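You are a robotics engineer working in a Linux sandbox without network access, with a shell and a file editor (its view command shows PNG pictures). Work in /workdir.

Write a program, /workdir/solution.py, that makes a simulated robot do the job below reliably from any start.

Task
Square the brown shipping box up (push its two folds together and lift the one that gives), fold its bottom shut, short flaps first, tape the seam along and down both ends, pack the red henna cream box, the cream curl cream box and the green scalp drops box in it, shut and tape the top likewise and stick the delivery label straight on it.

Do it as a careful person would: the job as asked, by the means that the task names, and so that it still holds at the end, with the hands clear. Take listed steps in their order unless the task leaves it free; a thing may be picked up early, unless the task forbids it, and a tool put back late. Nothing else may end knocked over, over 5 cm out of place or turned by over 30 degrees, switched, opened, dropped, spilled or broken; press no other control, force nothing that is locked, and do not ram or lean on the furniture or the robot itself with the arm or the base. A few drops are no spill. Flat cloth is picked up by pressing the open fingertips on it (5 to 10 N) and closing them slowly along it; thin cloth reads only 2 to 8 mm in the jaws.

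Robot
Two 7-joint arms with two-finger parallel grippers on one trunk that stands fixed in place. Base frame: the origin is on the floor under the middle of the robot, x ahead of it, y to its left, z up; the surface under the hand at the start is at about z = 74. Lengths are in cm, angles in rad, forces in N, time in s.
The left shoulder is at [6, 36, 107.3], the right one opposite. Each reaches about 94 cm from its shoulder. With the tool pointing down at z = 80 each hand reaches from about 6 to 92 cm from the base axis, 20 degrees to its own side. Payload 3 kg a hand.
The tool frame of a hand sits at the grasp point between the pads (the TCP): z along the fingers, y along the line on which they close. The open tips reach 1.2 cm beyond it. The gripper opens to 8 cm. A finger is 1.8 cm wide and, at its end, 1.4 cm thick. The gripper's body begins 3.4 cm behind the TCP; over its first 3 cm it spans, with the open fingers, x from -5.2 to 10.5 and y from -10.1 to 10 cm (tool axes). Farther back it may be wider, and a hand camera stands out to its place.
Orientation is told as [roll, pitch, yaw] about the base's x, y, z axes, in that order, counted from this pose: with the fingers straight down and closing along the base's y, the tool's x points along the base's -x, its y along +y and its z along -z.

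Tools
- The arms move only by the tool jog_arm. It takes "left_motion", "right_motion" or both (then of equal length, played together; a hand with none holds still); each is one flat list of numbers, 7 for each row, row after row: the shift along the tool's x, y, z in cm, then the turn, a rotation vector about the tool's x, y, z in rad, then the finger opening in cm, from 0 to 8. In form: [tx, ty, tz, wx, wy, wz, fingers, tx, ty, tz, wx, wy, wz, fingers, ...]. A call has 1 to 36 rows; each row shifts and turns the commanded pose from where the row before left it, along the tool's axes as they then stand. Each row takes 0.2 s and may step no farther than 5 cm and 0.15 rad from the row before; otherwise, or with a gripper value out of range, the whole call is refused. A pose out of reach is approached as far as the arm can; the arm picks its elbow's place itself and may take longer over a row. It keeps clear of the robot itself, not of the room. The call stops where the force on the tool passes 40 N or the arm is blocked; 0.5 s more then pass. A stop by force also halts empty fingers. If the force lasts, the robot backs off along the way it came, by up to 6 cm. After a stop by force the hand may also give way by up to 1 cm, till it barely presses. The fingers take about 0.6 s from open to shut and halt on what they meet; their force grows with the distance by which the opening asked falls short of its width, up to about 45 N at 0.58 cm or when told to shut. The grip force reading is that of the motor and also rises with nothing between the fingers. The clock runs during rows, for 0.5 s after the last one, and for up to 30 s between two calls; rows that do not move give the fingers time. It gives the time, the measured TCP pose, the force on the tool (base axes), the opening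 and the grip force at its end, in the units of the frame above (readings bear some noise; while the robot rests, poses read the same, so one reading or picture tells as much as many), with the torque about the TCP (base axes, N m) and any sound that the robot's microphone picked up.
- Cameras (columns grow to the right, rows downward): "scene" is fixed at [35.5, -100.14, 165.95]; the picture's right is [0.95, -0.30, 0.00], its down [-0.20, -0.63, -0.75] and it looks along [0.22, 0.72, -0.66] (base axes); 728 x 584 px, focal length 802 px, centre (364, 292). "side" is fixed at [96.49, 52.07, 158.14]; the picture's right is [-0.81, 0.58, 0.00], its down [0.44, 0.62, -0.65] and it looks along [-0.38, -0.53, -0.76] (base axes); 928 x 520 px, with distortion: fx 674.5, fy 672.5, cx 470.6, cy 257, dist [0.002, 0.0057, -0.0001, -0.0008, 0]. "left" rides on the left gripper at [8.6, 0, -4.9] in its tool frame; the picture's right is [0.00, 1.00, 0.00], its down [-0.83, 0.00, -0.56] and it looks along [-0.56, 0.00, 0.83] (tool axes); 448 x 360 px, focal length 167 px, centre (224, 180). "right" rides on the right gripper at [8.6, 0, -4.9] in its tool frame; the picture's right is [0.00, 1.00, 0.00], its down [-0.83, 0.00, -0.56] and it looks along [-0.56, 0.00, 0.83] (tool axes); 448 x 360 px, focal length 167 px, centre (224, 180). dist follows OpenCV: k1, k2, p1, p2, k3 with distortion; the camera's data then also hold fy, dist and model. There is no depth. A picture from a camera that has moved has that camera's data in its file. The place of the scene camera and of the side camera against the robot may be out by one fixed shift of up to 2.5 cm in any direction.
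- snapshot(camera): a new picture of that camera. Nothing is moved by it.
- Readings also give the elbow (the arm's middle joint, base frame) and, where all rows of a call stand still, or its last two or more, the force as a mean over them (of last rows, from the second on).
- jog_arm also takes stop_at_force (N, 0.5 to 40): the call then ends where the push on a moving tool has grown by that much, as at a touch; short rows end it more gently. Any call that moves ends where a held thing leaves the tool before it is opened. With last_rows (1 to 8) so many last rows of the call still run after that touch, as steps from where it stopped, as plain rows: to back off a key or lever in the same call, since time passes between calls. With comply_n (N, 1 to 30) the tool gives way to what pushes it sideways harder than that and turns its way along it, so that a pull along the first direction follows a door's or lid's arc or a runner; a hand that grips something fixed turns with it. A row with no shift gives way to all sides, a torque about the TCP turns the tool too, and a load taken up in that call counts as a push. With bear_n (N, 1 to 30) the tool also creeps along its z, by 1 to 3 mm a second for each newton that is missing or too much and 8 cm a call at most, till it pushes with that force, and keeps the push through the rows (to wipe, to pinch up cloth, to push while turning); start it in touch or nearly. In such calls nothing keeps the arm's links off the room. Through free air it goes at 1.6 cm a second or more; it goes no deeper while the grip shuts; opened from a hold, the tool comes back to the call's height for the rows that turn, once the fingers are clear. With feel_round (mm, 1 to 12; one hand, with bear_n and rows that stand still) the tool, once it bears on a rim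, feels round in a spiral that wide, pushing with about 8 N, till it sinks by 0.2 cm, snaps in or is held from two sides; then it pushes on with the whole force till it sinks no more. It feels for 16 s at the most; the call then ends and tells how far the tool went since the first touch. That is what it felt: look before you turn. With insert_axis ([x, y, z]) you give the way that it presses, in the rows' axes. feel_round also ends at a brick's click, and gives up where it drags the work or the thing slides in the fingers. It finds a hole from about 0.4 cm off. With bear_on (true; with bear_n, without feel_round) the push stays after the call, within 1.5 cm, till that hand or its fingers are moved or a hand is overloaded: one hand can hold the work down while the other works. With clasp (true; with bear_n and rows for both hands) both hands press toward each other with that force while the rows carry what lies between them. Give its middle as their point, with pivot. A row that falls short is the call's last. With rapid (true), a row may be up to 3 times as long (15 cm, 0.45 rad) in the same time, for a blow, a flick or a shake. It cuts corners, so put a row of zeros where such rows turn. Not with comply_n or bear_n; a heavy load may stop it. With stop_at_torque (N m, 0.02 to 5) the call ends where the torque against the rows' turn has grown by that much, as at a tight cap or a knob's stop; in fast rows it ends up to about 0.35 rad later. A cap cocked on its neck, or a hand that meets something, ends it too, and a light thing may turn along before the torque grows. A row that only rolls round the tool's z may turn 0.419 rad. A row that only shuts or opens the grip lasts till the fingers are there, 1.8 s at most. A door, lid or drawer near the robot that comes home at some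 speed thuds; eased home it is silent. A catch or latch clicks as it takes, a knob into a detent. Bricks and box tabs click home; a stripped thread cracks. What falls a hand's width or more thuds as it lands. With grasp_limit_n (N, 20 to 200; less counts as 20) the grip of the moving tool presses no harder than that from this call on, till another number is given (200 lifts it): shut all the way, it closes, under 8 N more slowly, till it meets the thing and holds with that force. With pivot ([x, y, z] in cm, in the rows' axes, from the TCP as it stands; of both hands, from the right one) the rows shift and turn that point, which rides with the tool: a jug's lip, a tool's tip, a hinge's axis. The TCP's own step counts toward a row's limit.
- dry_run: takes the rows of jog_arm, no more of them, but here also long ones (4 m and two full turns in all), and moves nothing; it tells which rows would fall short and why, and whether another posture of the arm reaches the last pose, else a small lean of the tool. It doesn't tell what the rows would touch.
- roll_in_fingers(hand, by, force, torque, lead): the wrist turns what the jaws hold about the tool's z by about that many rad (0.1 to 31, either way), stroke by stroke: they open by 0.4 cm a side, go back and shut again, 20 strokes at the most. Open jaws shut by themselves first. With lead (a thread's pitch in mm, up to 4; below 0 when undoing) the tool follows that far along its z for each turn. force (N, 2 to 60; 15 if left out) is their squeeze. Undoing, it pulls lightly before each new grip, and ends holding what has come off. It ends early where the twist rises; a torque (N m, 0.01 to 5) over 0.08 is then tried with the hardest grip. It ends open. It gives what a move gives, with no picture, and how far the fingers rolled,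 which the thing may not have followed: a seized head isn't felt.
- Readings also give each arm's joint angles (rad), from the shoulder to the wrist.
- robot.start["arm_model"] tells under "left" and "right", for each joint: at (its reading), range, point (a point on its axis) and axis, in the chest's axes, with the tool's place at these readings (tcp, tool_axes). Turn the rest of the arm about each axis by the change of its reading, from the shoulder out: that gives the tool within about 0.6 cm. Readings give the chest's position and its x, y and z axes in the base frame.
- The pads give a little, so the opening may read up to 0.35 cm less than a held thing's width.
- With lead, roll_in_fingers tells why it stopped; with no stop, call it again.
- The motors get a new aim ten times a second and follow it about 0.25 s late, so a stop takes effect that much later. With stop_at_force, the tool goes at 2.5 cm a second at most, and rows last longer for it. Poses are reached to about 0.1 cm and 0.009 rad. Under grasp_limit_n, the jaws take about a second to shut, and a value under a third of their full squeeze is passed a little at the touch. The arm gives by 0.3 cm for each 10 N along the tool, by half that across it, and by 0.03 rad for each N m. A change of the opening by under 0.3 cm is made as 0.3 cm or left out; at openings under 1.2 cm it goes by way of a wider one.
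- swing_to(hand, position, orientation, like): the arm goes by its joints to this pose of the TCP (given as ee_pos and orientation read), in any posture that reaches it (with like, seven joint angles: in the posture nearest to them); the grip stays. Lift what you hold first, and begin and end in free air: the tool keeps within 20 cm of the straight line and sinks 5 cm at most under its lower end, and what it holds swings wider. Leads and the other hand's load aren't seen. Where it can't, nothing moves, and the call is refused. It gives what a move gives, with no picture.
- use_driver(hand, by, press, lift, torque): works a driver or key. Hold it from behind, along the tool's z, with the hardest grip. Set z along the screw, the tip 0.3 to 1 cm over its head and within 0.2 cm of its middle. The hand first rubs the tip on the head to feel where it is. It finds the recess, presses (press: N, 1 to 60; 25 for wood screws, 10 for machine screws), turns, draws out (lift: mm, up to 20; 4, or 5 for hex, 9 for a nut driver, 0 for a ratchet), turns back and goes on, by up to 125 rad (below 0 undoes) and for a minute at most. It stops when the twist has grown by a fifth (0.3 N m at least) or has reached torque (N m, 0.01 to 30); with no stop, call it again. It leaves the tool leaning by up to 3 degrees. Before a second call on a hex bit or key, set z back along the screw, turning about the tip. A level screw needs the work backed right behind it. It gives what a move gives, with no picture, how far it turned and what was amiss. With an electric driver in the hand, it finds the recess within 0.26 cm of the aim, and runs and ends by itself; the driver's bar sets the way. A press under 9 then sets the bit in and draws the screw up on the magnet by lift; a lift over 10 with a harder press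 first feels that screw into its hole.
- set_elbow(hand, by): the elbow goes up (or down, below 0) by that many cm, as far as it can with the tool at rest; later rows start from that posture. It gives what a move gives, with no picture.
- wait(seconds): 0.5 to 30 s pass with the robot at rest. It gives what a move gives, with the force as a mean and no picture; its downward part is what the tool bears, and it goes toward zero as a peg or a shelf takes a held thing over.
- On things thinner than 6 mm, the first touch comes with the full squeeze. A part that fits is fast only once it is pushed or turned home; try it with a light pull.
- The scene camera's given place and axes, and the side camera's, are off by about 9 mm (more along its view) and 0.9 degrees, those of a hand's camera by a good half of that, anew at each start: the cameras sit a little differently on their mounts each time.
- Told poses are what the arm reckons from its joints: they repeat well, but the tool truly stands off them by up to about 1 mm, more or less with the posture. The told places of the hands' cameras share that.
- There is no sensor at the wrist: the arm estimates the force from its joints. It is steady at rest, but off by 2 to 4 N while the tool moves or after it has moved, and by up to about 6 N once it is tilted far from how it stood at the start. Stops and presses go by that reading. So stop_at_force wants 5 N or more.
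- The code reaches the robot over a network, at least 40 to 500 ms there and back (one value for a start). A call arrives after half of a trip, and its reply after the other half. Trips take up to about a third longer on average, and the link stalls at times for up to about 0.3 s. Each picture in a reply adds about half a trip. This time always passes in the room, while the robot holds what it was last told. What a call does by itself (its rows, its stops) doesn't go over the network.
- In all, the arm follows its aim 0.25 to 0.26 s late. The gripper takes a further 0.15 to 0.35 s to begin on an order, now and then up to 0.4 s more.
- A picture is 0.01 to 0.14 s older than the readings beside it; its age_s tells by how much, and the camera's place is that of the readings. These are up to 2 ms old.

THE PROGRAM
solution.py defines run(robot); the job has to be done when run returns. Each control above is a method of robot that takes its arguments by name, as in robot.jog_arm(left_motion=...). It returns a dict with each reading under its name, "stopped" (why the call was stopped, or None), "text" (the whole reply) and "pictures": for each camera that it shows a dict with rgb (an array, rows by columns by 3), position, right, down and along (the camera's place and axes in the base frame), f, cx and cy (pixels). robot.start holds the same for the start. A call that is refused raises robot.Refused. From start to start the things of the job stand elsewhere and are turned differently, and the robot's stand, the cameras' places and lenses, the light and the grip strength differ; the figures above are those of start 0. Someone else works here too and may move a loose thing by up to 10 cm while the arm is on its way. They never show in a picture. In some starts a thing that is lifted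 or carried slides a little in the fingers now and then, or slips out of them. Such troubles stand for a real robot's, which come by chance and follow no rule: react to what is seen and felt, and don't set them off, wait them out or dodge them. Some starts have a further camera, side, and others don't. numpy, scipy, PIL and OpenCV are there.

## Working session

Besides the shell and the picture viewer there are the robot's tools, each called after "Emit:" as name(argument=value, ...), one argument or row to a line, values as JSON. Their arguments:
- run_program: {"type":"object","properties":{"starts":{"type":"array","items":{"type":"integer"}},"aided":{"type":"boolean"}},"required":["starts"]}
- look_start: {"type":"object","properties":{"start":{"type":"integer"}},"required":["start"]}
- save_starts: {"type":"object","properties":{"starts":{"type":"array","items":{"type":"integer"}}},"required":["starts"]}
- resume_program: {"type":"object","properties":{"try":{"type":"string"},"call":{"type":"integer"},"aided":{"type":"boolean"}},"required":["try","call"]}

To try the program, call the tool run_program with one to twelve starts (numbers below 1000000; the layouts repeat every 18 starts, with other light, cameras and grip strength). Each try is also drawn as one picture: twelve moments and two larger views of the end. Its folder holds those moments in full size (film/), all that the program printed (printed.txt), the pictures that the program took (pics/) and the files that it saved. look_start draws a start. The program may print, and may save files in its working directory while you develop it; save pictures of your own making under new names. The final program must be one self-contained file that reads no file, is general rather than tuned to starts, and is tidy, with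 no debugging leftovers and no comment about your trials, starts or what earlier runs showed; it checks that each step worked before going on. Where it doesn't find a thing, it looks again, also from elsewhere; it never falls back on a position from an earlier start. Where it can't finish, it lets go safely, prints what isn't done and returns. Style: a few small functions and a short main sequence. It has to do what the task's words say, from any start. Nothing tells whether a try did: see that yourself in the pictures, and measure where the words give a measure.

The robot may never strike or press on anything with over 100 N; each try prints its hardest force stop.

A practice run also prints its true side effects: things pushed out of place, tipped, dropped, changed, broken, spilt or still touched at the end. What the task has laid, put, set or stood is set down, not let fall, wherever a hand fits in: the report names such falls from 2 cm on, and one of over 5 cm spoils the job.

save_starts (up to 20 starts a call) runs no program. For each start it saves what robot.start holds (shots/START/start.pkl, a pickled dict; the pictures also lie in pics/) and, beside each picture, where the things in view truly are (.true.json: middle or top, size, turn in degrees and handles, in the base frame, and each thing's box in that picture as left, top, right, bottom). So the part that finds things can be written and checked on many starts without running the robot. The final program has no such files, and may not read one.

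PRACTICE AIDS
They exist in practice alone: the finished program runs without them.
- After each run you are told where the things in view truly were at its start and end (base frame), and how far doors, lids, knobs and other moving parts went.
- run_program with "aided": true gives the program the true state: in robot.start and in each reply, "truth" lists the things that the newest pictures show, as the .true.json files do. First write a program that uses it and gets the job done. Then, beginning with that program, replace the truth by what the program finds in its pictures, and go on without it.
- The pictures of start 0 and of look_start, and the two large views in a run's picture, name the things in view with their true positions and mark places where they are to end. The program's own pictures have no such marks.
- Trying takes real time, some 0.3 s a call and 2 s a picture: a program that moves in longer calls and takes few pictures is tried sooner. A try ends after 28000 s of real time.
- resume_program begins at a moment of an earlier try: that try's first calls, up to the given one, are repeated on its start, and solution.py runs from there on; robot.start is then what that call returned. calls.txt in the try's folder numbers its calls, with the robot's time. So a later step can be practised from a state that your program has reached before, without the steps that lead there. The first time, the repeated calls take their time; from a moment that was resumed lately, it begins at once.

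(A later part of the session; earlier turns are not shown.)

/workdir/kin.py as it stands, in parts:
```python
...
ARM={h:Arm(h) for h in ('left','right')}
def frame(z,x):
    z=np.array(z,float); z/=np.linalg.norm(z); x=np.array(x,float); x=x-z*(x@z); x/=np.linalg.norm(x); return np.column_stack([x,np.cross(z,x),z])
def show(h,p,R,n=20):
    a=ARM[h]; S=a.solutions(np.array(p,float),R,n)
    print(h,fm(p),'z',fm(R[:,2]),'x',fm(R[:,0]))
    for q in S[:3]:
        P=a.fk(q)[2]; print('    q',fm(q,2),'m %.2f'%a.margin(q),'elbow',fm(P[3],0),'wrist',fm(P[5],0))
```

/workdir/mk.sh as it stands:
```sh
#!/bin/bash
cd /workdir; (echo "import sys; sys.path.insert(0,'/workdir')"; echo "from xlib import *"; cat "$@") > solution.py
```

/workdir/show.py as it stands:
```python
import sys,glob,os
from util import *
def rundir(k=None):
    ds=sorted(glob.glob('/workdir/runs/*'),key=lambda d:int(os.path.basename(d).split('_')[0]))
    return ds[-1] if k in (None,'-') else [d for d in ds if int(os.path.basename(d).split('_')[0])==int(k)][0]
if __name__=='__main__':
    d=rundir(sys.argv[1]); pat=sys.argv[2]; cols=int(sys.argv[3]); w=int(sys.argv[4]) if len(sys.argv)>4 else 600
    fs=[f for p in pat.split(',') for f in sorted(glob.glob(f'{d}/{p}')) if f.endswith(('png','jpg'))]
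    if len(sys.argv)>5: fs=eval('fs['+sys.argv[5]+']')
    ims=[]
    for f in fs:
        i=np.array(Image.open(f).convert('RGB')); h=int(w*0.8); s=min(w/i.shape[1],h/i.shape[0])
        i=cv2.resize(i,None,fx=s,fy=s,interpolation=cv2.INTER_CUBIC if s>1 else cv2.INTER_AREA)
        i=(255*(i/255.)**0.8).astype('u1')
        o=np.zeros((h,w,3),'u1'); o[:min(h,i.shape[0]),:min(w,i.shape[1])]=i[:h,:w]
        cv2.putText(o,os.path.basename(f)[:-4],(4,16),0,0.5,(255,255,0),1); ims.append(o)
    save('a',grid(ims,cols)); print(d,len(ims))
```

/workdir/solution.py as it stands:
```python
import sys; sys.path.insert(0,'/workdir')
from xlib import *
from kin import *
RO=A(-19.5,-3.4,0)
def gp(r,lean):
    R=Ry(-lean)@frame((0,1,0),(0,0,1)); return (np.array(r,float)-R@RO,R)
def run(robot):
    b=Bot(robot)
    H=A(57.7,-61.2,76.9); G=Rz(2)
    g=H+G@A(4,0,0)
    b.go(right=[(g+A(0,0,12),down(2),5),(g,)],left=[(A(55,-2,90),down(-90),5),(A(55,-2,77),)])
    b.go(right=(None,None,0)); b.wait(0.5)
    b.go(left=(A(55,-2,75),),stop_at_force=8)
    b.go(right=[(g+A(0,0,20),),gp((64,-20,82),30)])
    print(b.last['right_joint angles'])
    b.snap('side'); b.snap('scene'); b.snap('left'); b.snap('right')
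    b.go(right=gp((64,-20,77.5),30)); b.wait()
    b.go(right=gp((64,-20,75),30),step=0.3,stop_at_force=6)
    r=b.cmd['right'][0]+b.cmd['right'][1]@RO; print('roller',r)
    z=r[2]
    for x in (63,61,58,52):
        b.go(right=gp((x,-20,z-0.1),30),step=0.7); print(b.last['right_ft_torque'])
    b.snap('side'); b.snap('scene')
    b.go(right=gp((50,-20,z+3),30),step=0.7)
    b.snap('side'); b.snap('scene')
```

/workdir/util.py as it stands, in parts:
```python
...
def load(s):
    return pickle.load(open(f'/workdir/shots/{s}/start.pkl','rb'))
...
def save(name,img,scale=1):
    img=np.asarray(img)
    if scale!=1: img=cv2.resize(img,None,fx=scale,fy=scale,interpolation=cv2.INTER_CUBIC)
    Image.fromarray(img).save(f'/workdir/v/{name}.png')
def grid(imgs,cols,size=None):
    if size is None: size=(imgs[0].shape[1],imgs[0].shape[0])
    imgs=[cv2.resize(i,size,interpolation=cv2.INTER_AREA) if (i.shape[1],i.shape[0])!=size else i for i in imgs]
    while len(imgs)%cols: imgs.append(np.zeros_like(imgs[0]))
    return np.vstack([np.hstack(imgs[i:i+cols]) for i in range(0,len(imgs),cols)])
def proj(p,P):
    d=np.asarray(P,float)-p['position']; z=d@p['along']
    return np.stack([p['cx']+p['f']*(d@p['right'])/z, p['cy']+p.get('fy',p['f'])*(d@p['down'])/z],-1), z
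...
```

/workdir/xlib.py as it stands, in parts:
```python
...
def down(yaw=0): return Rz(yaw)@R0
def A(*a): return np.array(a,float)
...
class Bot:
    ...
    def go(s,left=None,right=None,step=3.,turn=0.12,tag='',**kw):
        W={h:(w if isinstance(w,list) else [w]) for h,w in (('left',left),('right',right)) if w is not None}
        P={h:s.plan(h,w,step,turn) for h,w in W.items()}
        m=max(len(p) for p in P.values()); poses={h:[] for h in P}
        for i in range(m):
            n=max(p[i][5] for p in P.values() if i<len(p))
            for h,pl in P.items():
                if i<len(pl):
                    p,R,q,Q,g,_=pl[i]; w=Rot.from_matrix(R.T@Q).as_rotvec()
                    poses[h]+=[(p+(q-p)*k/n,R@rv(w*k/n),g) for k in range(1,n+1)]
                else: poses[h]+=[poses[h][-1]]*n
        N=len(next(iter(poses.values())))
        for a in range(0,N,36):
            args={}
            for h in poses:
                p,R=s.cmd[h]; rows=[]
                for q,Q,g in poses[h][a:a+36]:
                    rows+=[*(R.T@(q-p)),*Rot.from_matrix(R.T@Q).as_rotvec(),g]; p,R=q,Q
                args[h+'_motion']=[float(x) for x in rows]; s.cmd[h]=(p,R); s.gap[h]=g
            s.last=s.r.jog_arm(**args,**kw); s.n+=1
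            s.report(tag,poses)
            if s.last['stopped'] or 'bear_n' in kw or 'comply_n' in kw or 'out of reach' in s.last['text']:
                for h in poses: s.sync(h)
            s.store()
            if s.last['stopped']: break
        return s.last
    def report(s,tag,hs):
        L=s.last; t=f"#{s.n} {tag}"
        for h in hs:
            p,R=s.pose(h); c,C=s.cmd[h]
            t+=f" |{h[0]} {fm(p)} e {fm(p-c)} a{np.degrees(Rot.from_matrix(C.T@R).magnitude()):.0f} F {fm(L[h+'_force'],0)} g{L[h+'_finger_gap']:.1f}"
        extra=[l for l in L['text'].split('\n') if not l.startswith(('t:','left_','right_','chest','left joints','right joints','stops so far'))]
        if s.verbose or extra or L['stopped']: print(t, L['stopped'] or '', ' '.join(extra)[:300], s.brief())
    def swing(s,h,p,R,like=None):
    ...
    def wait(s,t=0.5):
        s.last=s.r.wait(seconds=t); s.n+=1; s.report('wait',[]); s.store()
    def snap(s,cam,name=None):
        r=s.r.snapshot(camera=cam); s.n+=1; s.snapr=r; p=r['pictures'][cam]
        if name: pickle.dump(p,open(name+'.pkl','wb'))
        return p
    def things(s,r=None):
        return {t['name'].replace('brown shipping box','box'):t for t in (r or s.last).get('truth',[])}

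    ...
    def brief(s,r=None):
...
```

Emit:
run_program(
  starts=[0],
  aided=true,
)

```text
start 0: the program ran to its end; ended at 36 s after 21 calls; force stops 0; side effects: order carton back bottom is still touched; order gun is still touched; picture: runs/010_start0/film.png
truly, at the start (base frame, cm): brown shipping box middle [58.4, -13.1, 74.2], turned -175.0 degrees; red henna cream box middle [56.9, 7.7, 75.8], turned -102.0 degrees; brown shipping box inside top [58.0, -8.7, 82.8], turned -175.0 degrees; cream curl cream box middle [54.7, 16.5, 75.9], turned -81.0 degrees; green scalp drops box middle [60.2, 32.4, 75.8], turned 177.0 degrees; delivery label middle [75.4, 3.5, 81.5], turned -58.0 degrees; brown shipping box left top flap middle [62.6, -21.8, 74.9], turned to 0.0 degrees (shut 90.0, open 0.0); brown shipping box front top flap middle [59.2, -22.5, 74.2], turned to 0.0 degrees (shut 90.0, open 0.0); brown shipping box left wall middle [61.9, -12.9, 74.9], turned to 2.0 degrees (shut 90.0, open 0.0); brown shipping box back top flap middle [42.2, -23.9, 75.2], turned to 0.0 degrees (shut 90.0, open 0.0); brown shipping box right top flap middle [38.7, -23.7, 74.5], turned to -0.0 degrees (shut 90.0, open 0.0); brown shipping box back wall middle [41.5, -14.5, 75.2], turned to 178.0 degrees (shut 90.0, open 0.0); brown shipping box left bottom flap middle [61.2, -3.9, 74.9], turned to 0.0 degrees (shut 90.0, open 0.0); label feeder middle [77.6, 4.8, 77.7], turned -58.0 degrees; brown shipping box front bottom flap middle [57.6, -3.8, 74.2], turned to 0.0 degrees (shut 90.0, open 0.0); red tape gun middle [67.0, -59.2, 76.9], turned 2.0 degrees
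truly, at the end (base frame, cm): brown shipping box middle [58.5, -13.2, 74.2], turned -176.0 degrees; red henna cream box middle [56.9, 7.7, 75.8], turned -102.0 degrees; cream curl cream box middle [54.7, 16.5, 75.9], turned -81.0 degrees; green scalp drops box middle [60.2, 32.4, 75.8], turned 177.0 degrees; delivery label middle [75.4, 3.5, 81.5], turned -58.0 degrees; brown shipping box front bottom flap middle [57.7, -3.9, 74.2], turned to 0.0 degrees (shut 90.0, open 0.0); brown shipping box left bottom flap middle [61.3, -4.0, 74.9], turned to 0.0 degrees (shut 90.0, open 0.0); red tape gun middle [47.4, -19.8, 93.9], turned -1.0 degrees; brown shipping box left wall middle [62.0, -13.0, 74.9], turned to 2.0 degrees (shut 90.0, open 0.0); brown shipping box back bottom flap middle [40.8, -5.2, 75.1], turned to 0.4 degrees (shut 90.0, open 0.0); brown shipping box right bottom flap middle [37.3, -5.8, 74.5], turned to -0.1 degrees (shut 90.0, open 0.0); brown shipping box back wall middle [41.5, -14.5, 75.2], turned to 178.0 degrees (shut 90.0, open 0.0); brown shipping box front top flap middle [59.2, -22.6, 74.2], turned to 0.0 degrees (shut 90.0, open 0.0); brown shipping box left top flap middle [62.6, -21.9, 74.8], turned to 0.3 degrees (shut 90.0, open 0.0); brown shipping box back top flap middle [42.2, -23.9, 75.1], turned to 0.4 degrees (shut 90.0, open 0.0); label feeder middle [77.6, 4.8, 77.7], turned -58.0 degrees
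truly, parts that move: brown shipping box left top flap turns from 90 (shut) to 0 (open) degrees: 0 at the start, 0 to 0.3 on the way, 0.3 at the end; brown shipping box front top flap turns from 90 (shut) to 0 (open) degrees: 0 at the start, 0 to 0 on the way, 0 at the end; brown shipping box left wall turns from 90 (shut) to 0 (open) degrees: 2 at the start, 2 to 2 on the way, 2 at the end; brown shipping box back top flap turns from 90 (shut) to 0 (open) degrees: 0 at the start, 0 to 0.4 on the way, 0.4 at the end; brown shipping box right top flap turns from 90 (shut) to 0 (open) degrees: -0 at the start, -0 to -0 on the way, -0 at the end; brown shipping box back wall turns from 90 (shut) to 0 (open) degrees: 178 at the start, 178 to 178 on the way, 178 at the end; brown shipping box left bottom flap turns from 90 (shut) to 0 (open) degrees: 0 at the start, 0 to 0 on the way, 0 at the end; brown shipping box front bottom flap turns from 90 (shut) to 0 (open) degrees: 0 at the start, 0 to 0 on the way, 0 at the end
#1  |l 55.0,-2.0,77.0 e 0,0,0 a0 F -1,2,-0 g5.0 |r 61.7,-61.1,77.0 e 0,0,0.1 a0 F -0,1,1 g5.0   || W=2 B 58.4,-13.1,74.2 y-175 t0
#2  |r 61.7,-61.1,77.0 e 0,0,0.1 a0 F -2,1,2 g2.2   || W=2 B 58.4,-13.1,74.2 y-175 t0
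#3 wait   || W=2 B 58.4,-13.1,74.2 y-175 t0
#4  |l 55.0,-2.0,76.5 e 0,0,1.5 a0 F -2,2,0 g5.0 stopped in row 1 (left hand): the force on the tool changed by as much as was asked; the commanded pose now lies on the row's line, as far along as the tool got stopped in row 1 (left hand): the force on the tool changed by as much as was asked; the commanded pose now lies on the row's line, as far along as the tool got || W=2 B 58.4,-13.2,74.2 y-175 t0
#5  |r 57.4,-19.9,100.6 e 0.2,0.1,0 a1 F 1,-3,-3 g2.2   || W=2 B 58.4,-13.2,74.2 y-176 t0
[-0.244, 0.326, 0.154, 2.21, 1.461, 1.587, 0.101]
#10  |r 57.4,-20.0,96.1 e 0.2,0,0 a0 F 0,0,-2 g2.2   || W=2 B 58.4,-13.2,74.2 y-176 t0
#11 wait   || W=2 B 58.4,-13.2,74.2 y-176 t0
#12  |r 57.4,-20.0,94.6 e 0.2,0,1.0 a0 F 1,-1,1 g2.2 stopped in row 8 (right hand): the force on the tool changed by as much as was asked; the commanded pose now lies on the row's line, as far along as the tool got stopped in row 8 (right hand): the force on the tool changed by as much as was asked; the commanded pose now lies on the row's line, as far along as the tool got || W=2 B 58.4,-13.2,74.2 y-176 t0
roller [ 64.15919023 -20.00610751  75.97385217]
#13  |r 56.2,-19.9,94.6 e 0.1,0.1,0.1 a0 F 2,1,3 g2.2   || W=2 B 58.4,-13.2,74.2 y-176 t0
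[0.54, -0.26, 0.13]
#14  |r 54.3,-20.0,94.6 e 0.1,0,0.1 a1 F 2,-1,5 g2.2   || W=2 B 58.4,-13.2,74.2 y-176 t0
[0.22, -0.35, 0.21]
#15  |r 51.3,-19.9,94.6 e 0.1,0.1,0.2 a1 F 4,-2,8 g2.2   || W=2 B 58.4,-13.2,74.2 y-176 t0
[0.14, -0.55, 0.32]
#16  |r 45.3,-20.0,94.8 e 0.1,0,0.3 a1 F 1,-2,9 g2.2   || W=2 B 58.4,-13.2,74.2 y-176 t0
[0.41, -0.61, 0.2]
#19  |r 43.2,-19.9,97.5 e 0,0.1,0 a1 F 1,-1,-5 g2.2   || W=2 B 58.5,-13.2,74.2 y-176 t0
```

```bash
cd /workdir; python3 show.py - 'pics/0[0-9][1-9]_s*.png,pics/0[1-9]0_s*.png,pics/01?_right.png,pics/00[1-9]_right.png' 3 640
```

```text
/workdir/runs/010_start0 7
```

View /workdir/v/a.png

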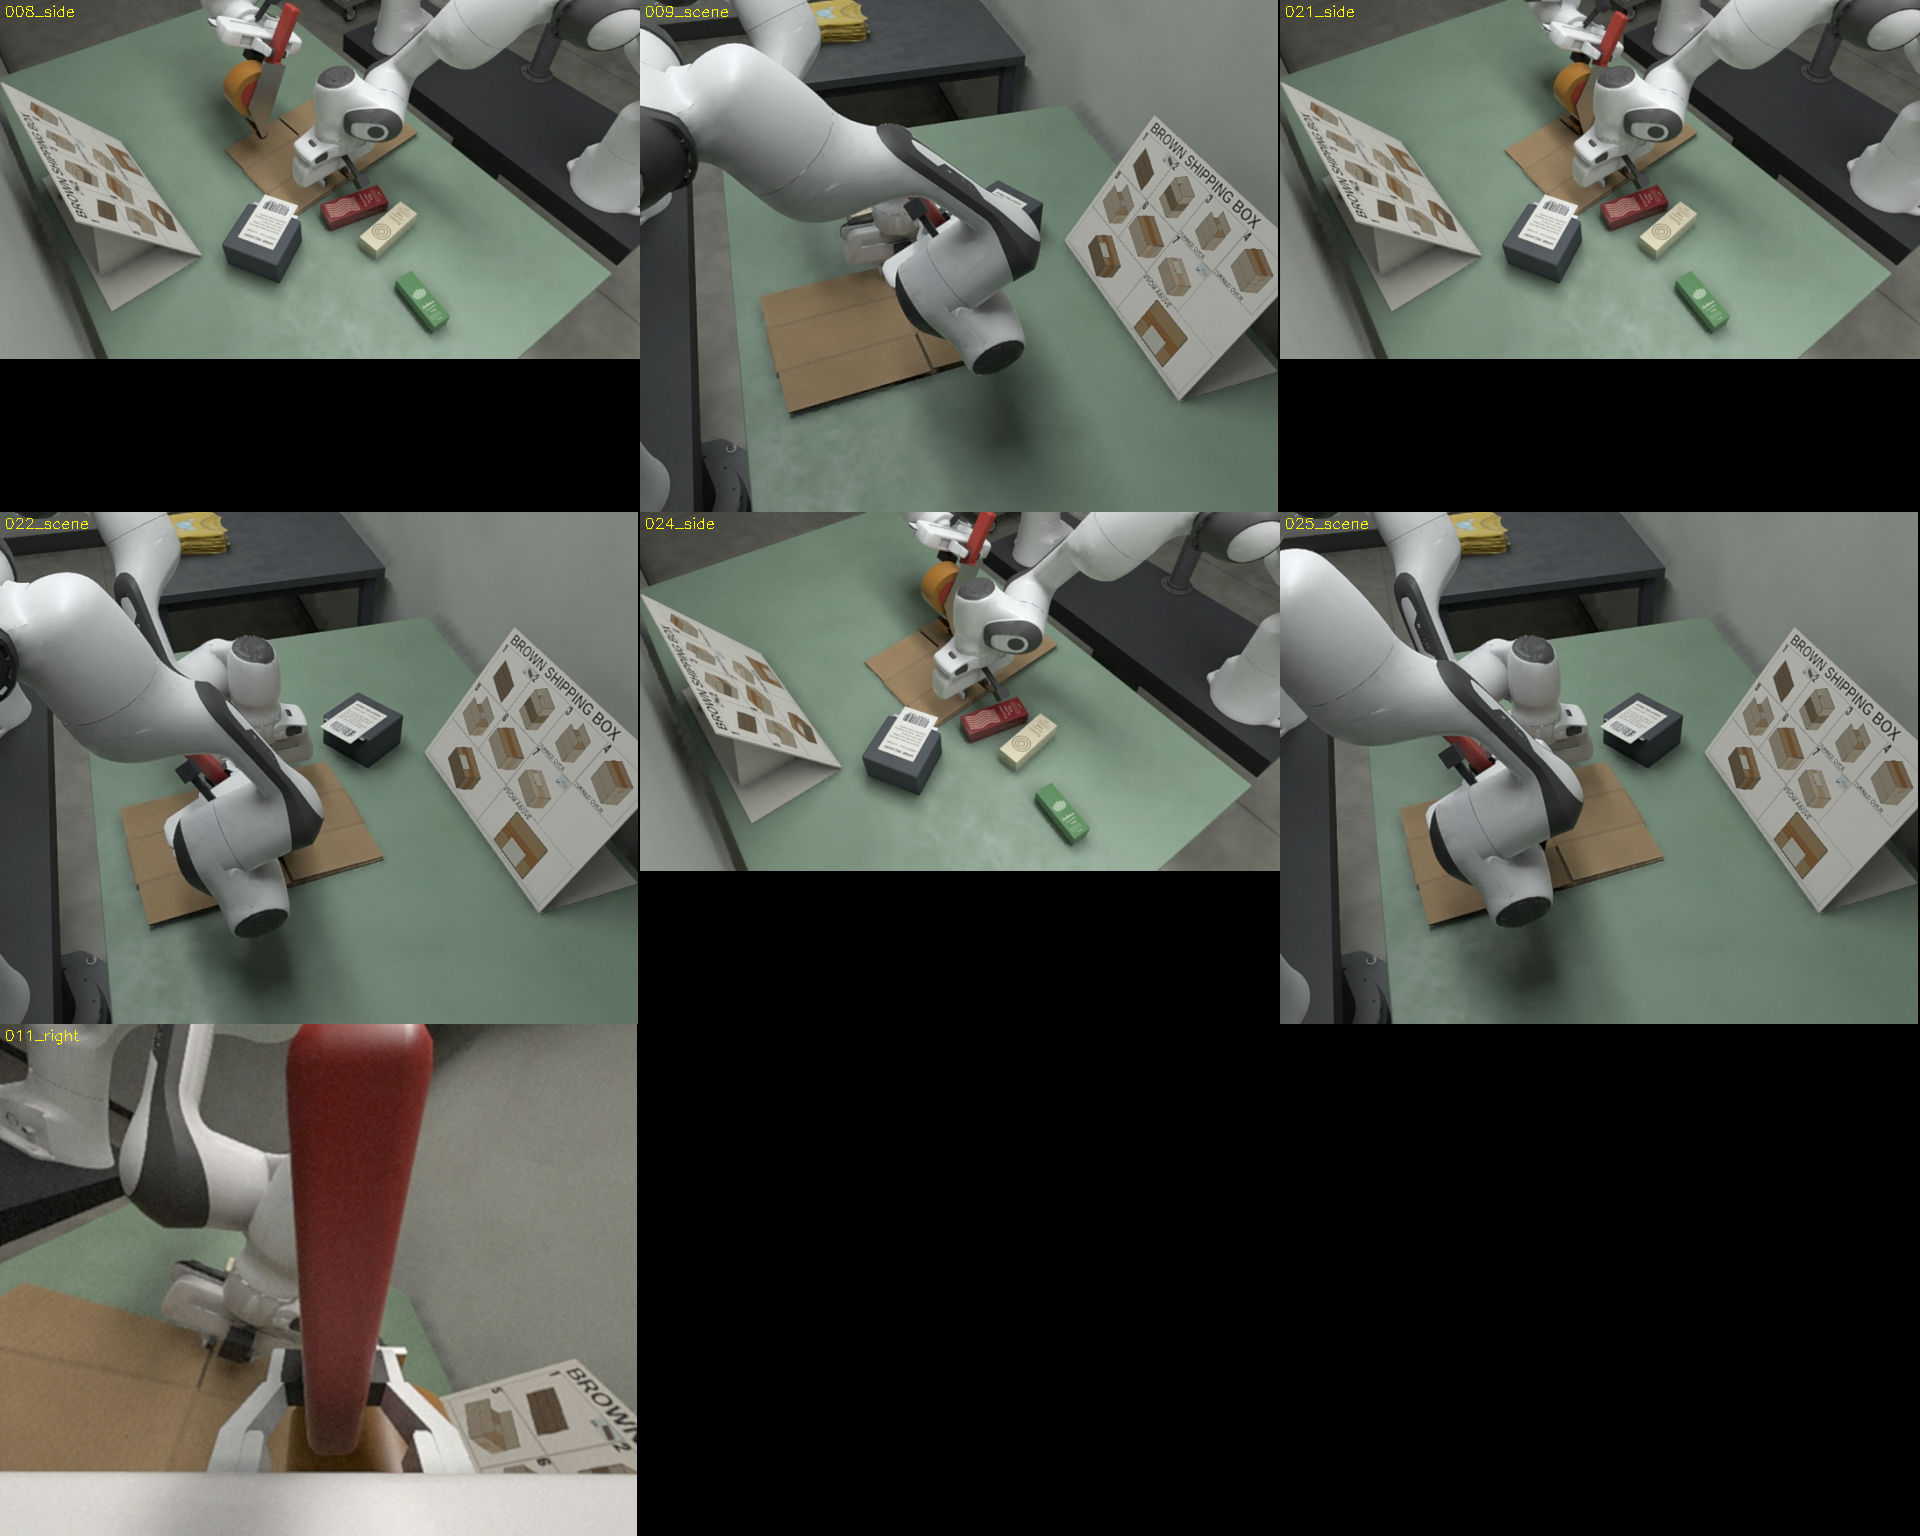

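```bash
cd /workdir
python3 - <<'EOF'
s=open('xlib.py').read()
s=s.replace("print(t, L['stopped'] or '', ' '.join(extra)[:300], s.brief())","print(t, ' '.join(extra).replace('the force on the tool','F').split('; the commanded')[0][:200], s.brief())")
open('xlib.py','w').write(s)
EOF
cat > e1.py <<'EOF'
from kin import *
def run(robot):
    b=Bot(robot)
    b.go(right=(b.cmd['right'][0]+A(0,0.3,-0.35),),step=0.3)
    b.go(left=[(A(61,5,80),),(A(58,8,95),),(A(50,10,95),down(0),0),(A(51,7.5,79.3),)])
    b.snap('scene'); b.snap('side')
    for x,y,yaw in ((50.5,4,0),(51,2,0),(51.5,0.3,0),(52.3,0.3,0),(52.6,0.3,8),(52.6,0.3,16)):
        b.go(left=(A(x,y,79.3),down(yaw)),step=0.7)
    b.snap('scene'); b.snap('side')
    b.go(right=[(b.cmd['right'][0]+A(0,-1,0.3),),(b.cmd['right'][0]+A(0,-4,6),)],step=0.5)
    b.go(left=(A(50,8,79.3),down(0)),step=0.7); b.wait(3)
    b.snap('scene'); b.snap('side')
EOF
./mk.sh e1.py
```

```text
(no output)
```

Emit:
resume_program(
  try="008_start5",
  call=9,
  aided=true,
)

```text
start 5: the program ran to its end; ended at 53 s after 17 calls; force stops 4, the hardest at 48 N; side effects: none; picture: runs/011_start5/film.png
truly, at the start (base frame, cm): brown shipping box middle [61.1, -17.3, 74.2], turned -90.0 degrees; red henna cream box middle [50.0, 9.5, 75.8], turned 6.0 degrees; brown shipping box inside top [56.6, -17.3, 82.8], turned -90.0 degrees; cream curl cream box middle [69.6, 15.2, 75.9], turned 118.0 degrees; green scalp drops box middle [64.3, 30.7, 75.8], turned 115.0 degrees; delivery label middle [85.9, 1.9, 81.5], turned -88.0 degrees; brown shipping box left bottom flap middle [52.0, -13.9, 74.9], turned to 0.0 degrees (shut 90.0, open 0.0); brown shipping box front bottom flap middle [51.7, -17.4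, 74.2], turned to 0.0 degrees (shut 90.0, open 0.0); brown shipping box left wall middle [61.0, -13.8, 74.9], turned to 2.0 degrees (shut 90.0, open 0.0); brown shipping box back bottom flap middle [51.8, -34.4, 75.2], turned to 0.0 degrees (shut 90.0, open 0.0); brown shipping box left top flap middle [70.0, -13.7, 74.9], turned to 0.0 degrees (shut 90.0, open 0.0); brown shipping box back wall middle [61.2, -34.3, 75.2], turned to 178.0 degrees (shut 90.0, open 0.0); brown shipping box front top flap middle [70.5, -17.2, 74.2], turned to 0.0 degrees (shut 90.0, open 0.0); brown shipping box right bottom flap middle [52.2, -37.9, 74.5], turned to -0.0 degrees (shut 90.0, open 0.0); brown shipping box right wall middle [61.2, -37.8, 74.5], turned to 2.0 degrees (shut 90.0, open 0.0); brown shipping box back top flap middle [70.6, -34.2, 75.2], turned to 0.0 degrees (shut 90.0, open 0.0)
truly, at the end (base frame, cm): brown shipping box middle [63.2, -15.7, 74.2], turned -91.0 degrees; red henna cream box middle [50.0, 9.7, 75.8], turned 6.0 degrees; brown shipping box inside top [58.8, -15.6, 82.8], turned -91.0 degrees; cream curl cream box middle [69.6, 15.2, 75.9], turned 118.0 degrees; green scalp drops box middle [64.3, 30.7, 75.8], turned 115.0 degrees; delivery label middle [85.9, 1.9, 81.5], turned -88.0 degrees; brown shipping box back wall middle [63.1, -30.8, 82.3], turned to 152.8 degrees (shut 90.0, open 0.0); brown shipping box back bottom flap middle [53.7, -30.7, 82.3], turned to 0.1 degrees (shut 90.0, open 0.0); brown shipping box right wall middle [63.0, -35.3, 78.1], turned to 27.2 degrees (shut 90.0, open 0.0); brown shipping box back top flap middle [72.5, -30.8, 82.3], turned to 0.1 degrees (shut 90.0, open 0.0); brown shipping box left bottom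 flap middle [54.3, -11.1, 78.4], turned to 1.1 degrees (shut 90.0, open 0.0); brown shipping box right bottom flap middle [54.0, -35.2, 78.1], turned to -0.1 degrees (shut 90.0, open 0.0); brown shipping box right top flap middle [72.0, -35.4, 78.1], turned to -0.1 degrees (shut 90.0, open 0.0); brown shipping box left wall middle [63.3, -11.1, 78.4], turned to 27.2 degrees (shut 90.0, open 0.0); brown shipping box front bottom flap middle [53.8, -15.6, 74.2], turned to 0.3 degrees (shut 90.0, open 0.0); brown shipping box left top flap middle [72.3, -11.2, 78.4], turned to -0.0 degrees (shut 90.0, open 0.0)
truly, parts that move: brown shipping box left bottom flap turns from 90 (shut) to 0 (open) degrees: 0 at the start, 0 to 10.8 on the way, 1.1 at the end; brown shipping box front bottom flap turns from 90 (shut) to 0 (open) degrees: 0 at the start, -1.7 to 0.3 on the way, 0.3 at the end; brown shipping box left wall turns from 90 (shut) to 0 (open) degrees: 2 at the start, 2 to 92.5 on the way, 27.2 at the end; brown shipping box back bottom flap turns from 90 (shut) to 0 (open) degrees: 0 at the start, 0 to 0.1 on the way, 0.1 at the end; brown shipping box left top flap turns from 90 (shut) to 0 (open) degrees: 0 at the start, 0 to 0 on the way, -0 at the end; brown shipping box back wall turns from 90 (shut) to 0 (open) degrees: 178 at the start, 87.5 to 178 on the way, 152.8 at the end; brown shipping box front top flap turns from 90 (shut) to 0 (open) degrees: 0 at the start, 0 to 1 on the way, 0.7 at the end; brown shipping box right bottom flap turns from 90 (shut) to 0 (open) degrees: -0 at the start, -0.1 to -0 on the way, -0.1 at the end
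resumed state at call 9
#10  |r 61.1,-30.0,89.0 e 0,-0.1,0.1 a0 F -0,-5,2 g5.0  || W=92 B 61.0,-17.4,74.2 y-90 t0
#11  |l 51.1,7.6,79.6 e 0.1,0.1,0.3 a2 F -2,6,10 g0.0  || W=64 lb=5 B 61.0,-9.5,74.2 y-90 t0
#14  |l 50.8,5.2,79.6 e 0.3,1.2,0.3 a4 F -6,34,12 g0.0  || W=69 fb=-2 lb=11 B 60.7,-11.9,74.2 y-89 t1
#15  |l 50.8,5.1,79.5 e -0.2,3.1,0.2 a6 F 0,1,1 g0.4 stopped in row 2 (left hand): F passed its limit at 45 N (the readings are from after the stop) || W=68 lb=6 B 60.7,-11.9,74.2 y-87 t0
#16  |l 51.6,3.3,79.9 e 0.1,3.0,0.6 a7 F -4,4,8 g0.0 stopped in row 6 (left hand): F passed its limit at 44 N (the readings are from after the stop) || W=71 lb=7 B 61.1,-14.0,74.2 y-88 t0
#17  |l 52.5,2.1,80.2 e 0.2,1.8,0.9 a7 F -0,0,2 g0.0 stopped in row 5 (left hand): F passed its limit at 48 N (the readings are from after the stop) || W=72 lb=6 B 61.7,-15.3,74.2 y-88 t0
#18  |l 52.7,1.3,80.4 e 0.1,1.0,1.1 a7 F -1,-1,2 g0.0 stopped in row 3 (left hand): F passed its limit at 47 N (the readings are from after the stop) || W=70 lb=5 B 62.4,-16.1,74.3 y-89 t1
#19  |l 52.6,1.0,80.2 e 0,0.7,0.9 a4 F -16,23,22 g0.0  || W=68 lb=8 B 63.1,-16.6,74.5 y-91 t1
#22  |r 62.4,-38.6,96.2 e 1.2,-4.7,1.2 a0 F -0,-0,-1 g5.0  || W=27 B 63.2,-15.7,74.2 y-91 t0
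#23  |l 50.0,8.2,79.5 e 0,0.2,0.2 a1 F -1,-1,1 g0.0  || W=27 B 63.2,-15.7,74.2 y-91 t0
#24 wait  || W=27 B 63.2,-15.7,74.2 y-91 t0
```

```bash
cd /workdir; cat > crop.py <<'EOF'
import sys,glob,os
from util import *
from show import rundir
# crop.py RUN pattern cols width cx cy cz halfsize [slice] : crops fixed-camera pictures round a 3D point
d=rundir(sys.argv[1]); cols=int(sys.argv[3]); w=int(sys.argv[4]); c=np.array([float(x) for x in sys.argv[5:8]]); r=float(sys.argv[8])
fs=[f for p in sys.argv[2].split(',') for f in sorted(glob.glob(f'{d}/pics/*{p}.png')) if not os.path.basename(f).startswith('000')]
if len(sys.argv)>9: fs=eval('fs['+sys.argv[9]+']')
ims=[]
for f in fs:
    p={k:np.array(v) for k,v in json.load(open(f[:-3]+'json')).items()}; i=np.array(Image.open(f).convert('RGB'))
    uv,z=proj(p,c); h=r*p['f']/z; s=w/2/h
    o=cv2.warpAffine(i,np.array([[s,0,w/2-s*uv[0]],[0,s,w*.4-s*uv[1]]]),(w,int(w*.8)),flags=cv2.INTER_CUBIC)
    o=(255*(o/255.)**0.7).astype('u1'); cv2.putText(o,os.path.basename(f)[:-4],(4,16),0,0.5,(255,255,0),1); ims.append(o)
save('a',grid(ims,cols)); print(d,len(ims))
EOF
python3 crop.py - side 3 500 55 -17 84 32
```

```text
/workdir/runs/011_start5 3
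```

View /workdir/v/a.png

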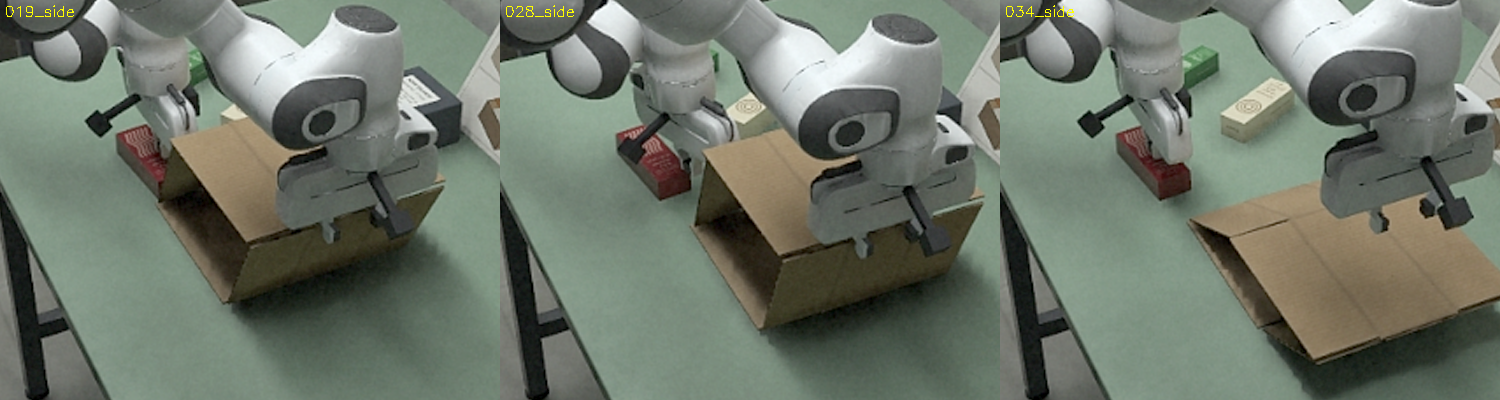

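```bash
cd /workdir; python3 - <<'EOF'
s=open('xlib.py').read()
s=s.replace("            if s.last['stopped']: break","            if s.last['stopped'] and 'passed its limit' in s.last['stopped']: raise SystemExit('force stop')\n            if s.last['stopped']: break")
s+='''    def rel(s,h,*d): return (s.cmd[h][0]+np.array(d,float),)
'''
open('xlib.py','w').write(s)
EOF
cat > e1.py <<'EOF'
from kin import *
def run(robot):
    b=Bot(robot)
    b.go(right=b.rel('right',0,0.2,-1.7),step=0.3)
    if b.last['right_force'][2]<7: b.go(right=b.rel('right',0,0,-0.25),step=0.3)
    b.go(left=[(A(61,5,80),),(A(58,8,95),),(A(50,10,95),down(0),0),(A(51,7.5,79.3),)],right=(None,))
    if b.things()['box']['centre'][1]>-16: return
    for x,y,yaw in ((50.5,4,0),(51,2,0),(51.5,0.3,0),(52.3,0.3,0),(52.6,0.3,8),(52.6,0.3,16)):
        b.go(left=(A(x,y,79.3),down(yaw)),step=0.7)
    b.snap('side')
    b.go(right=[b.rel('right',0,0,1),b.rel('right',0,-3,2),b.rel('right',0,-4,6)],step=0.5)
    b.go(left=(A(50,8,79.3),down(0)),step=0.7); b.wait(3)
    b.snap('side')
EOF
./mk.sh e1.py
```

```text
(no output)
```

Emit:
resume_program(
  try="008_start5",
  call=9,
  aided=true,
)

```text
start 5: the program ran to its end; ended at 51 s after 13 calls; force stops 0; side effects: order carton back bottom is still touched; picture: runs/012_start5/film.png
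truly, at the start (base frame, cm): brown shipping box middle [61.1, -17.3, 74.2], turned -90.0 degrees; red henna cream box middle [50.0, 9.5, 75.8], turned 6.0 degrees; brown shipping box inside top [56.6, -17.3, 82.8], turned -90.0 degrees; cream curl cream box middle [69.6, 15.2, 75.9], turned 118.0 degrees; green scalp drops box middle [64.3, 30.7, 75.8], turned 115.0 degrees; delivery label middle [85.9, 1.9, 81.5], turned -88.0 degrees; brown shipping box left bottom flap middle [52.0, -13.9, 74.9], turned to 0.0 degrees (shut 90.0, open 0.0); brown shipping box front bottom flap middle [51.7, -17.4, 74.2], turned to 0.0 degrees (shut 90.0, open 0.0); brown shipping box left wall middle [61.0, -13.8, 74.9], turned to 2.0 degrees (shut 90.0, open 0.0); brown shipping box back bottom flap middle [51.8, -34.4, 75.2], turned to 0.0 degrees (shut 90.0, open 0.0); brown shipping box left top flap middle [70.0, -13.7, 74.9], turned to 0.0 degrees (shut 90.0, open 0.0); brown shipping box back wall middle [61.2, -34.3, 75.2], turned to 178.0 degrees (shut 90.0, open 0.0); brown shipping box front top flap middle [70.5, -17.2, 74.2], turned to 0.0 degrees (shut 90.0, open 0.0); brown shipping box right bottom flap middle [52.2, -37.9, 74.5], turned to -0.0 degrees (shut 90.0, open 0.0); brown shipping box right wall middle [61.2, -37.8, 74.5], turned to 2.0 degrees (shut 90.0, open 0.0); brown shipping box back top flap middle [70.6, -34.2, 75.2], turned to 0.0 degrees (shut 90.0, open 0.0)
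truly, at the end (base frame, cm): brown shipping box middle [61.0, -10.8, 74.4], turned -96.0 degrees; red henna cream box middle [50.0, 9.5, 75.8], turned 6.0 degrees; green scalp drops box middle [64.3, 30.7, 75.8], turned 115.0 degrees; delivery label middle [85.9, 1.9, 81.5], turned -88.0 degrees; brown shipping box left bottom flap middle [53.8, -1.1, 82.8], turned to 29.8 degrees (shut 90.0, open 0.0); brown shipping box right wall middle [59.7, -24.1, 82.9], turned to 81.6 degrees (shut 90.0, open 0.0); brown shipping box left wall middle [62.5, 0.1, 83.0], turned to 81.6 degrees (shut 90.0, open 0.0); brown shipping box right top flap middle [68.6, -25.2, 82.7], turned to -0.0 degrees (shut 90.0, open 0.0); brown shipping box right bottom flap middle [50.8, -23.1, 83.1], turned to 0.5 degrees (shut 90.0, open 0.0); brown shipping box front bottom flap middle [51.7, -9.7, 74.4], turned to -2.4 degrees (shut 90.0, open 0.0); brown shipping box back wall middle [61.1, -13.3, 91.5], turned to 98.4 degrees (shut 90.0, open 0.0); brown shipping box back top flap middle [70.4, -14.3, 91.3], turned to 0.0 degrees (shut 90.0, open 0.0); brown shipping box left top flap middle [71.4, -0.9, 82.8], turned to 0.0 degrees (shut 90.0, open 0.0); brown shipping box back bottom flap middle [51.8, -12.2, 91.9], turned to -1.6 degrees (shut 90.0, open 0.0); brown shipping box front top flap middle [70.4, -11.8, 74.2], turned to 0.7 degrees (shut 90.0, open 0.0); red tape gun middle [82.2, -55.4, 76.9], turned 16.0 degrees
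truly, parts that move: brown shipping box left bottom flap turns from 90 (shut) to 0 (open) degrees: 0 at the start, 0 to 54.6 on the way, 29.8 at the end; brown shipping box front bottom flap turns from 90 (shut) to 0 (open) degrees: 0 at the start, -2.4 to 0 on the way, -2.4 at the end; brown shipping box left wall turns from 90 (shut) to 0 (open) degrees: 2 at the start, 2 to 96 on the way, 81.6 at the end; brown shipping box back bottom flap turns from 90 (shut) to 0 (open) degrees: 0 at the start, -5.4 to 0 on the way, -1.6 at the end; brown shipping box left top flap turns from 90 (shut) to 0 (open) degrees: 0 at the start, 0 to 0 on the way, 0 at the end; brown shipping box back wall turns from 90 (shut) to 0 (open) degrees: 178 at the start, 84 to 178 on the way, 98.4 at the end; brown shipping box front top flap turns from 90 (shut) to 0 (open) degrees: 0 at the start, 0 to 0.7 on the way, 0.7 at the end; brown shipping box right bottom flap turns from 90 (shut) to 0 (open) degrees: -0 at the start, -0 to 0.5 on the way, 0.5 at the end
resumed state at call 9
#10  |r 61.2,-30.1,88.3 e 0.1,-0.1,0.7 a0 F -2,-4,11 g5.0  || W=92 B 61.0,-17.4,74.2 y-90 t0
#11  |l 51.0,7.5,79.3 e 0,0,0 a0 F 1,-3,2 g0.0 |r 61.1,-29.9,88.0 e 0,0,0.3 a0 F -2,-0,7 g5.0  || W=93 B 61.0,-17.2,74.2 y-90 t0
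#12  |l 50.5,4.2,79.2 e 0,0.2,-0.1 a1 F -0,6,0 g0.0  || W=92 lb=16 B 60.8,-17.2,74.2 y-89 t0
#13  |l 51.0,2.4,79.2 e 0,0.4,-0.1 a1 F -2,10,-0 g0.0  || W=96 bb=-5 lb=34 B 60.8,-18.3,74.2 y-89 t0
#14  |l 51.4,0.5,79.1 e -0.1,0.2,-0.2 a0 F -4,6,-0 g0.0  || W=96 bb=-4 lb=51 B 61.4,-18.3,74.2 y-90 t0
#15  |l 52.2,0.5,79.1 e -0.1,0.2,-0.2 a1 F -5,7,-2 g0.0  || W=96 bb=-4 lb=53 B 61.8,-18.3,74.2 y-91 t0
#16  |l 52.4,0.4,79.1 e -0.2,0.1,-0.2 a1 F -4,6,-0 g0.0  || W=96 bb=-5 lb=55 B 63.0,-18.2,74.2 y-93 t0
#17  |l 52.4,0.4,79.1 e -0.2,0.1,-0.2 a1 F -5,5,1 g0.0  || W=95 bb=-3 lb=54 B 64.0,-17.8,74.3 y-93 t0
#19  |r 61.1,-34.0,93.5 e 0,0,-0.1 a0 F -1,1,-2 g5.0  || W=83 fb=-2 lb=36 B 66.1,-17.0,74.4 y-93 t1
#20  |l 50.0,8.0,79.3 e 0,0,0 a0 F -0,-1,1 g0.0  || W=82 bb=-2 fb=-2 lb=30 B 61.0,-10.8,74.4 y-96 t1
#21 wait  || W=82 bb=-2 fb=-2 lb=30 B 61.0,-10.8,74.4 y-96 t1
```

```bash
cd /workdir; python3 crop.py - side 2 600 55 -17 84 32
```

```text
/workdir/runs/012_start5 2
```

View /workdir/v/a.png

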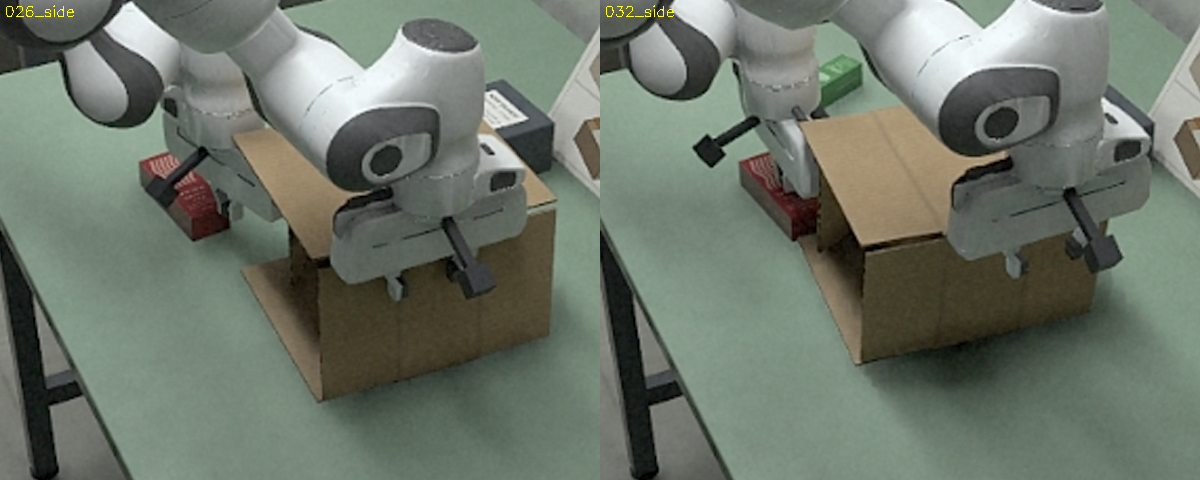

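```bash
cd /workdir
python3 -c "
from kin import *
show('left',(49.5,-12,91.9),frame((1,-.1,0),(0,1,0)))
show('left',(43,-11.5,91.9),frame((1,-.1,0),(0,1,0)))
show('left',(49.5,-12,91.9),frame((1,-.6,0),(0,1,0)))
show('left',(49.5,-12,91.9),frame((1,-.6,0),(0,-1,0)))
show('left',(50,-6,100),down(0))
"
```

```text
left 49.5,-12.0,91.9 z 1.0,-0.1,0 x 0.1,1.0,0
    q 0.76,0.56,0.32,2.14,-2.21,1.43,1.10 m 0.65 elbow 21,18,130 wrist 29,-6,100
left 43.0,-11.5,91.9 z 1.0,-0.1,0 x 0.1,1.0,0
    q 0.83,0.51,0.38,2.25,-2.11,1.52,1.12 m 0.75 elbow 19,18,131 wrist 23,-6,100
left 49.5,-12.0,91.9 z 0.9,-0.5,0 x 0.5,0.9,0
    q 0.41,0.52,0.51,2.28,-2.81,1.26,1.21 m 0.05 elbow 24,24,131 wrist 33,1,100
    q 2.27,1.68,-1.36,2.05,-2.58,0.37,-3.53 m 0.05 elbow -8,7,102 wrist 28,-8,95
    q -0.53,1.73,1.28,2.27,2.79,1.25,0.12 m 0.00 elbow 37,45,100 wrist 36,6,93
left 49.5,-12.0,91.9 z 0.9,-0.5,0 x -0.5,-0.9,0
    q 0.86,0.46,0.07,2.26,-2.72,1.19,-1.77 m 0.14 elbow 19,19,132 wrist 33,0,101
left 50.0,-6.0,100.0 z 0,0,-1.0 x -1.0,0,0
    q 0.58,0.25,0.20,1.93,-0.06,0.96,0.80 m 1.11 elbow 18,26,136 wrist 44,0,121
```

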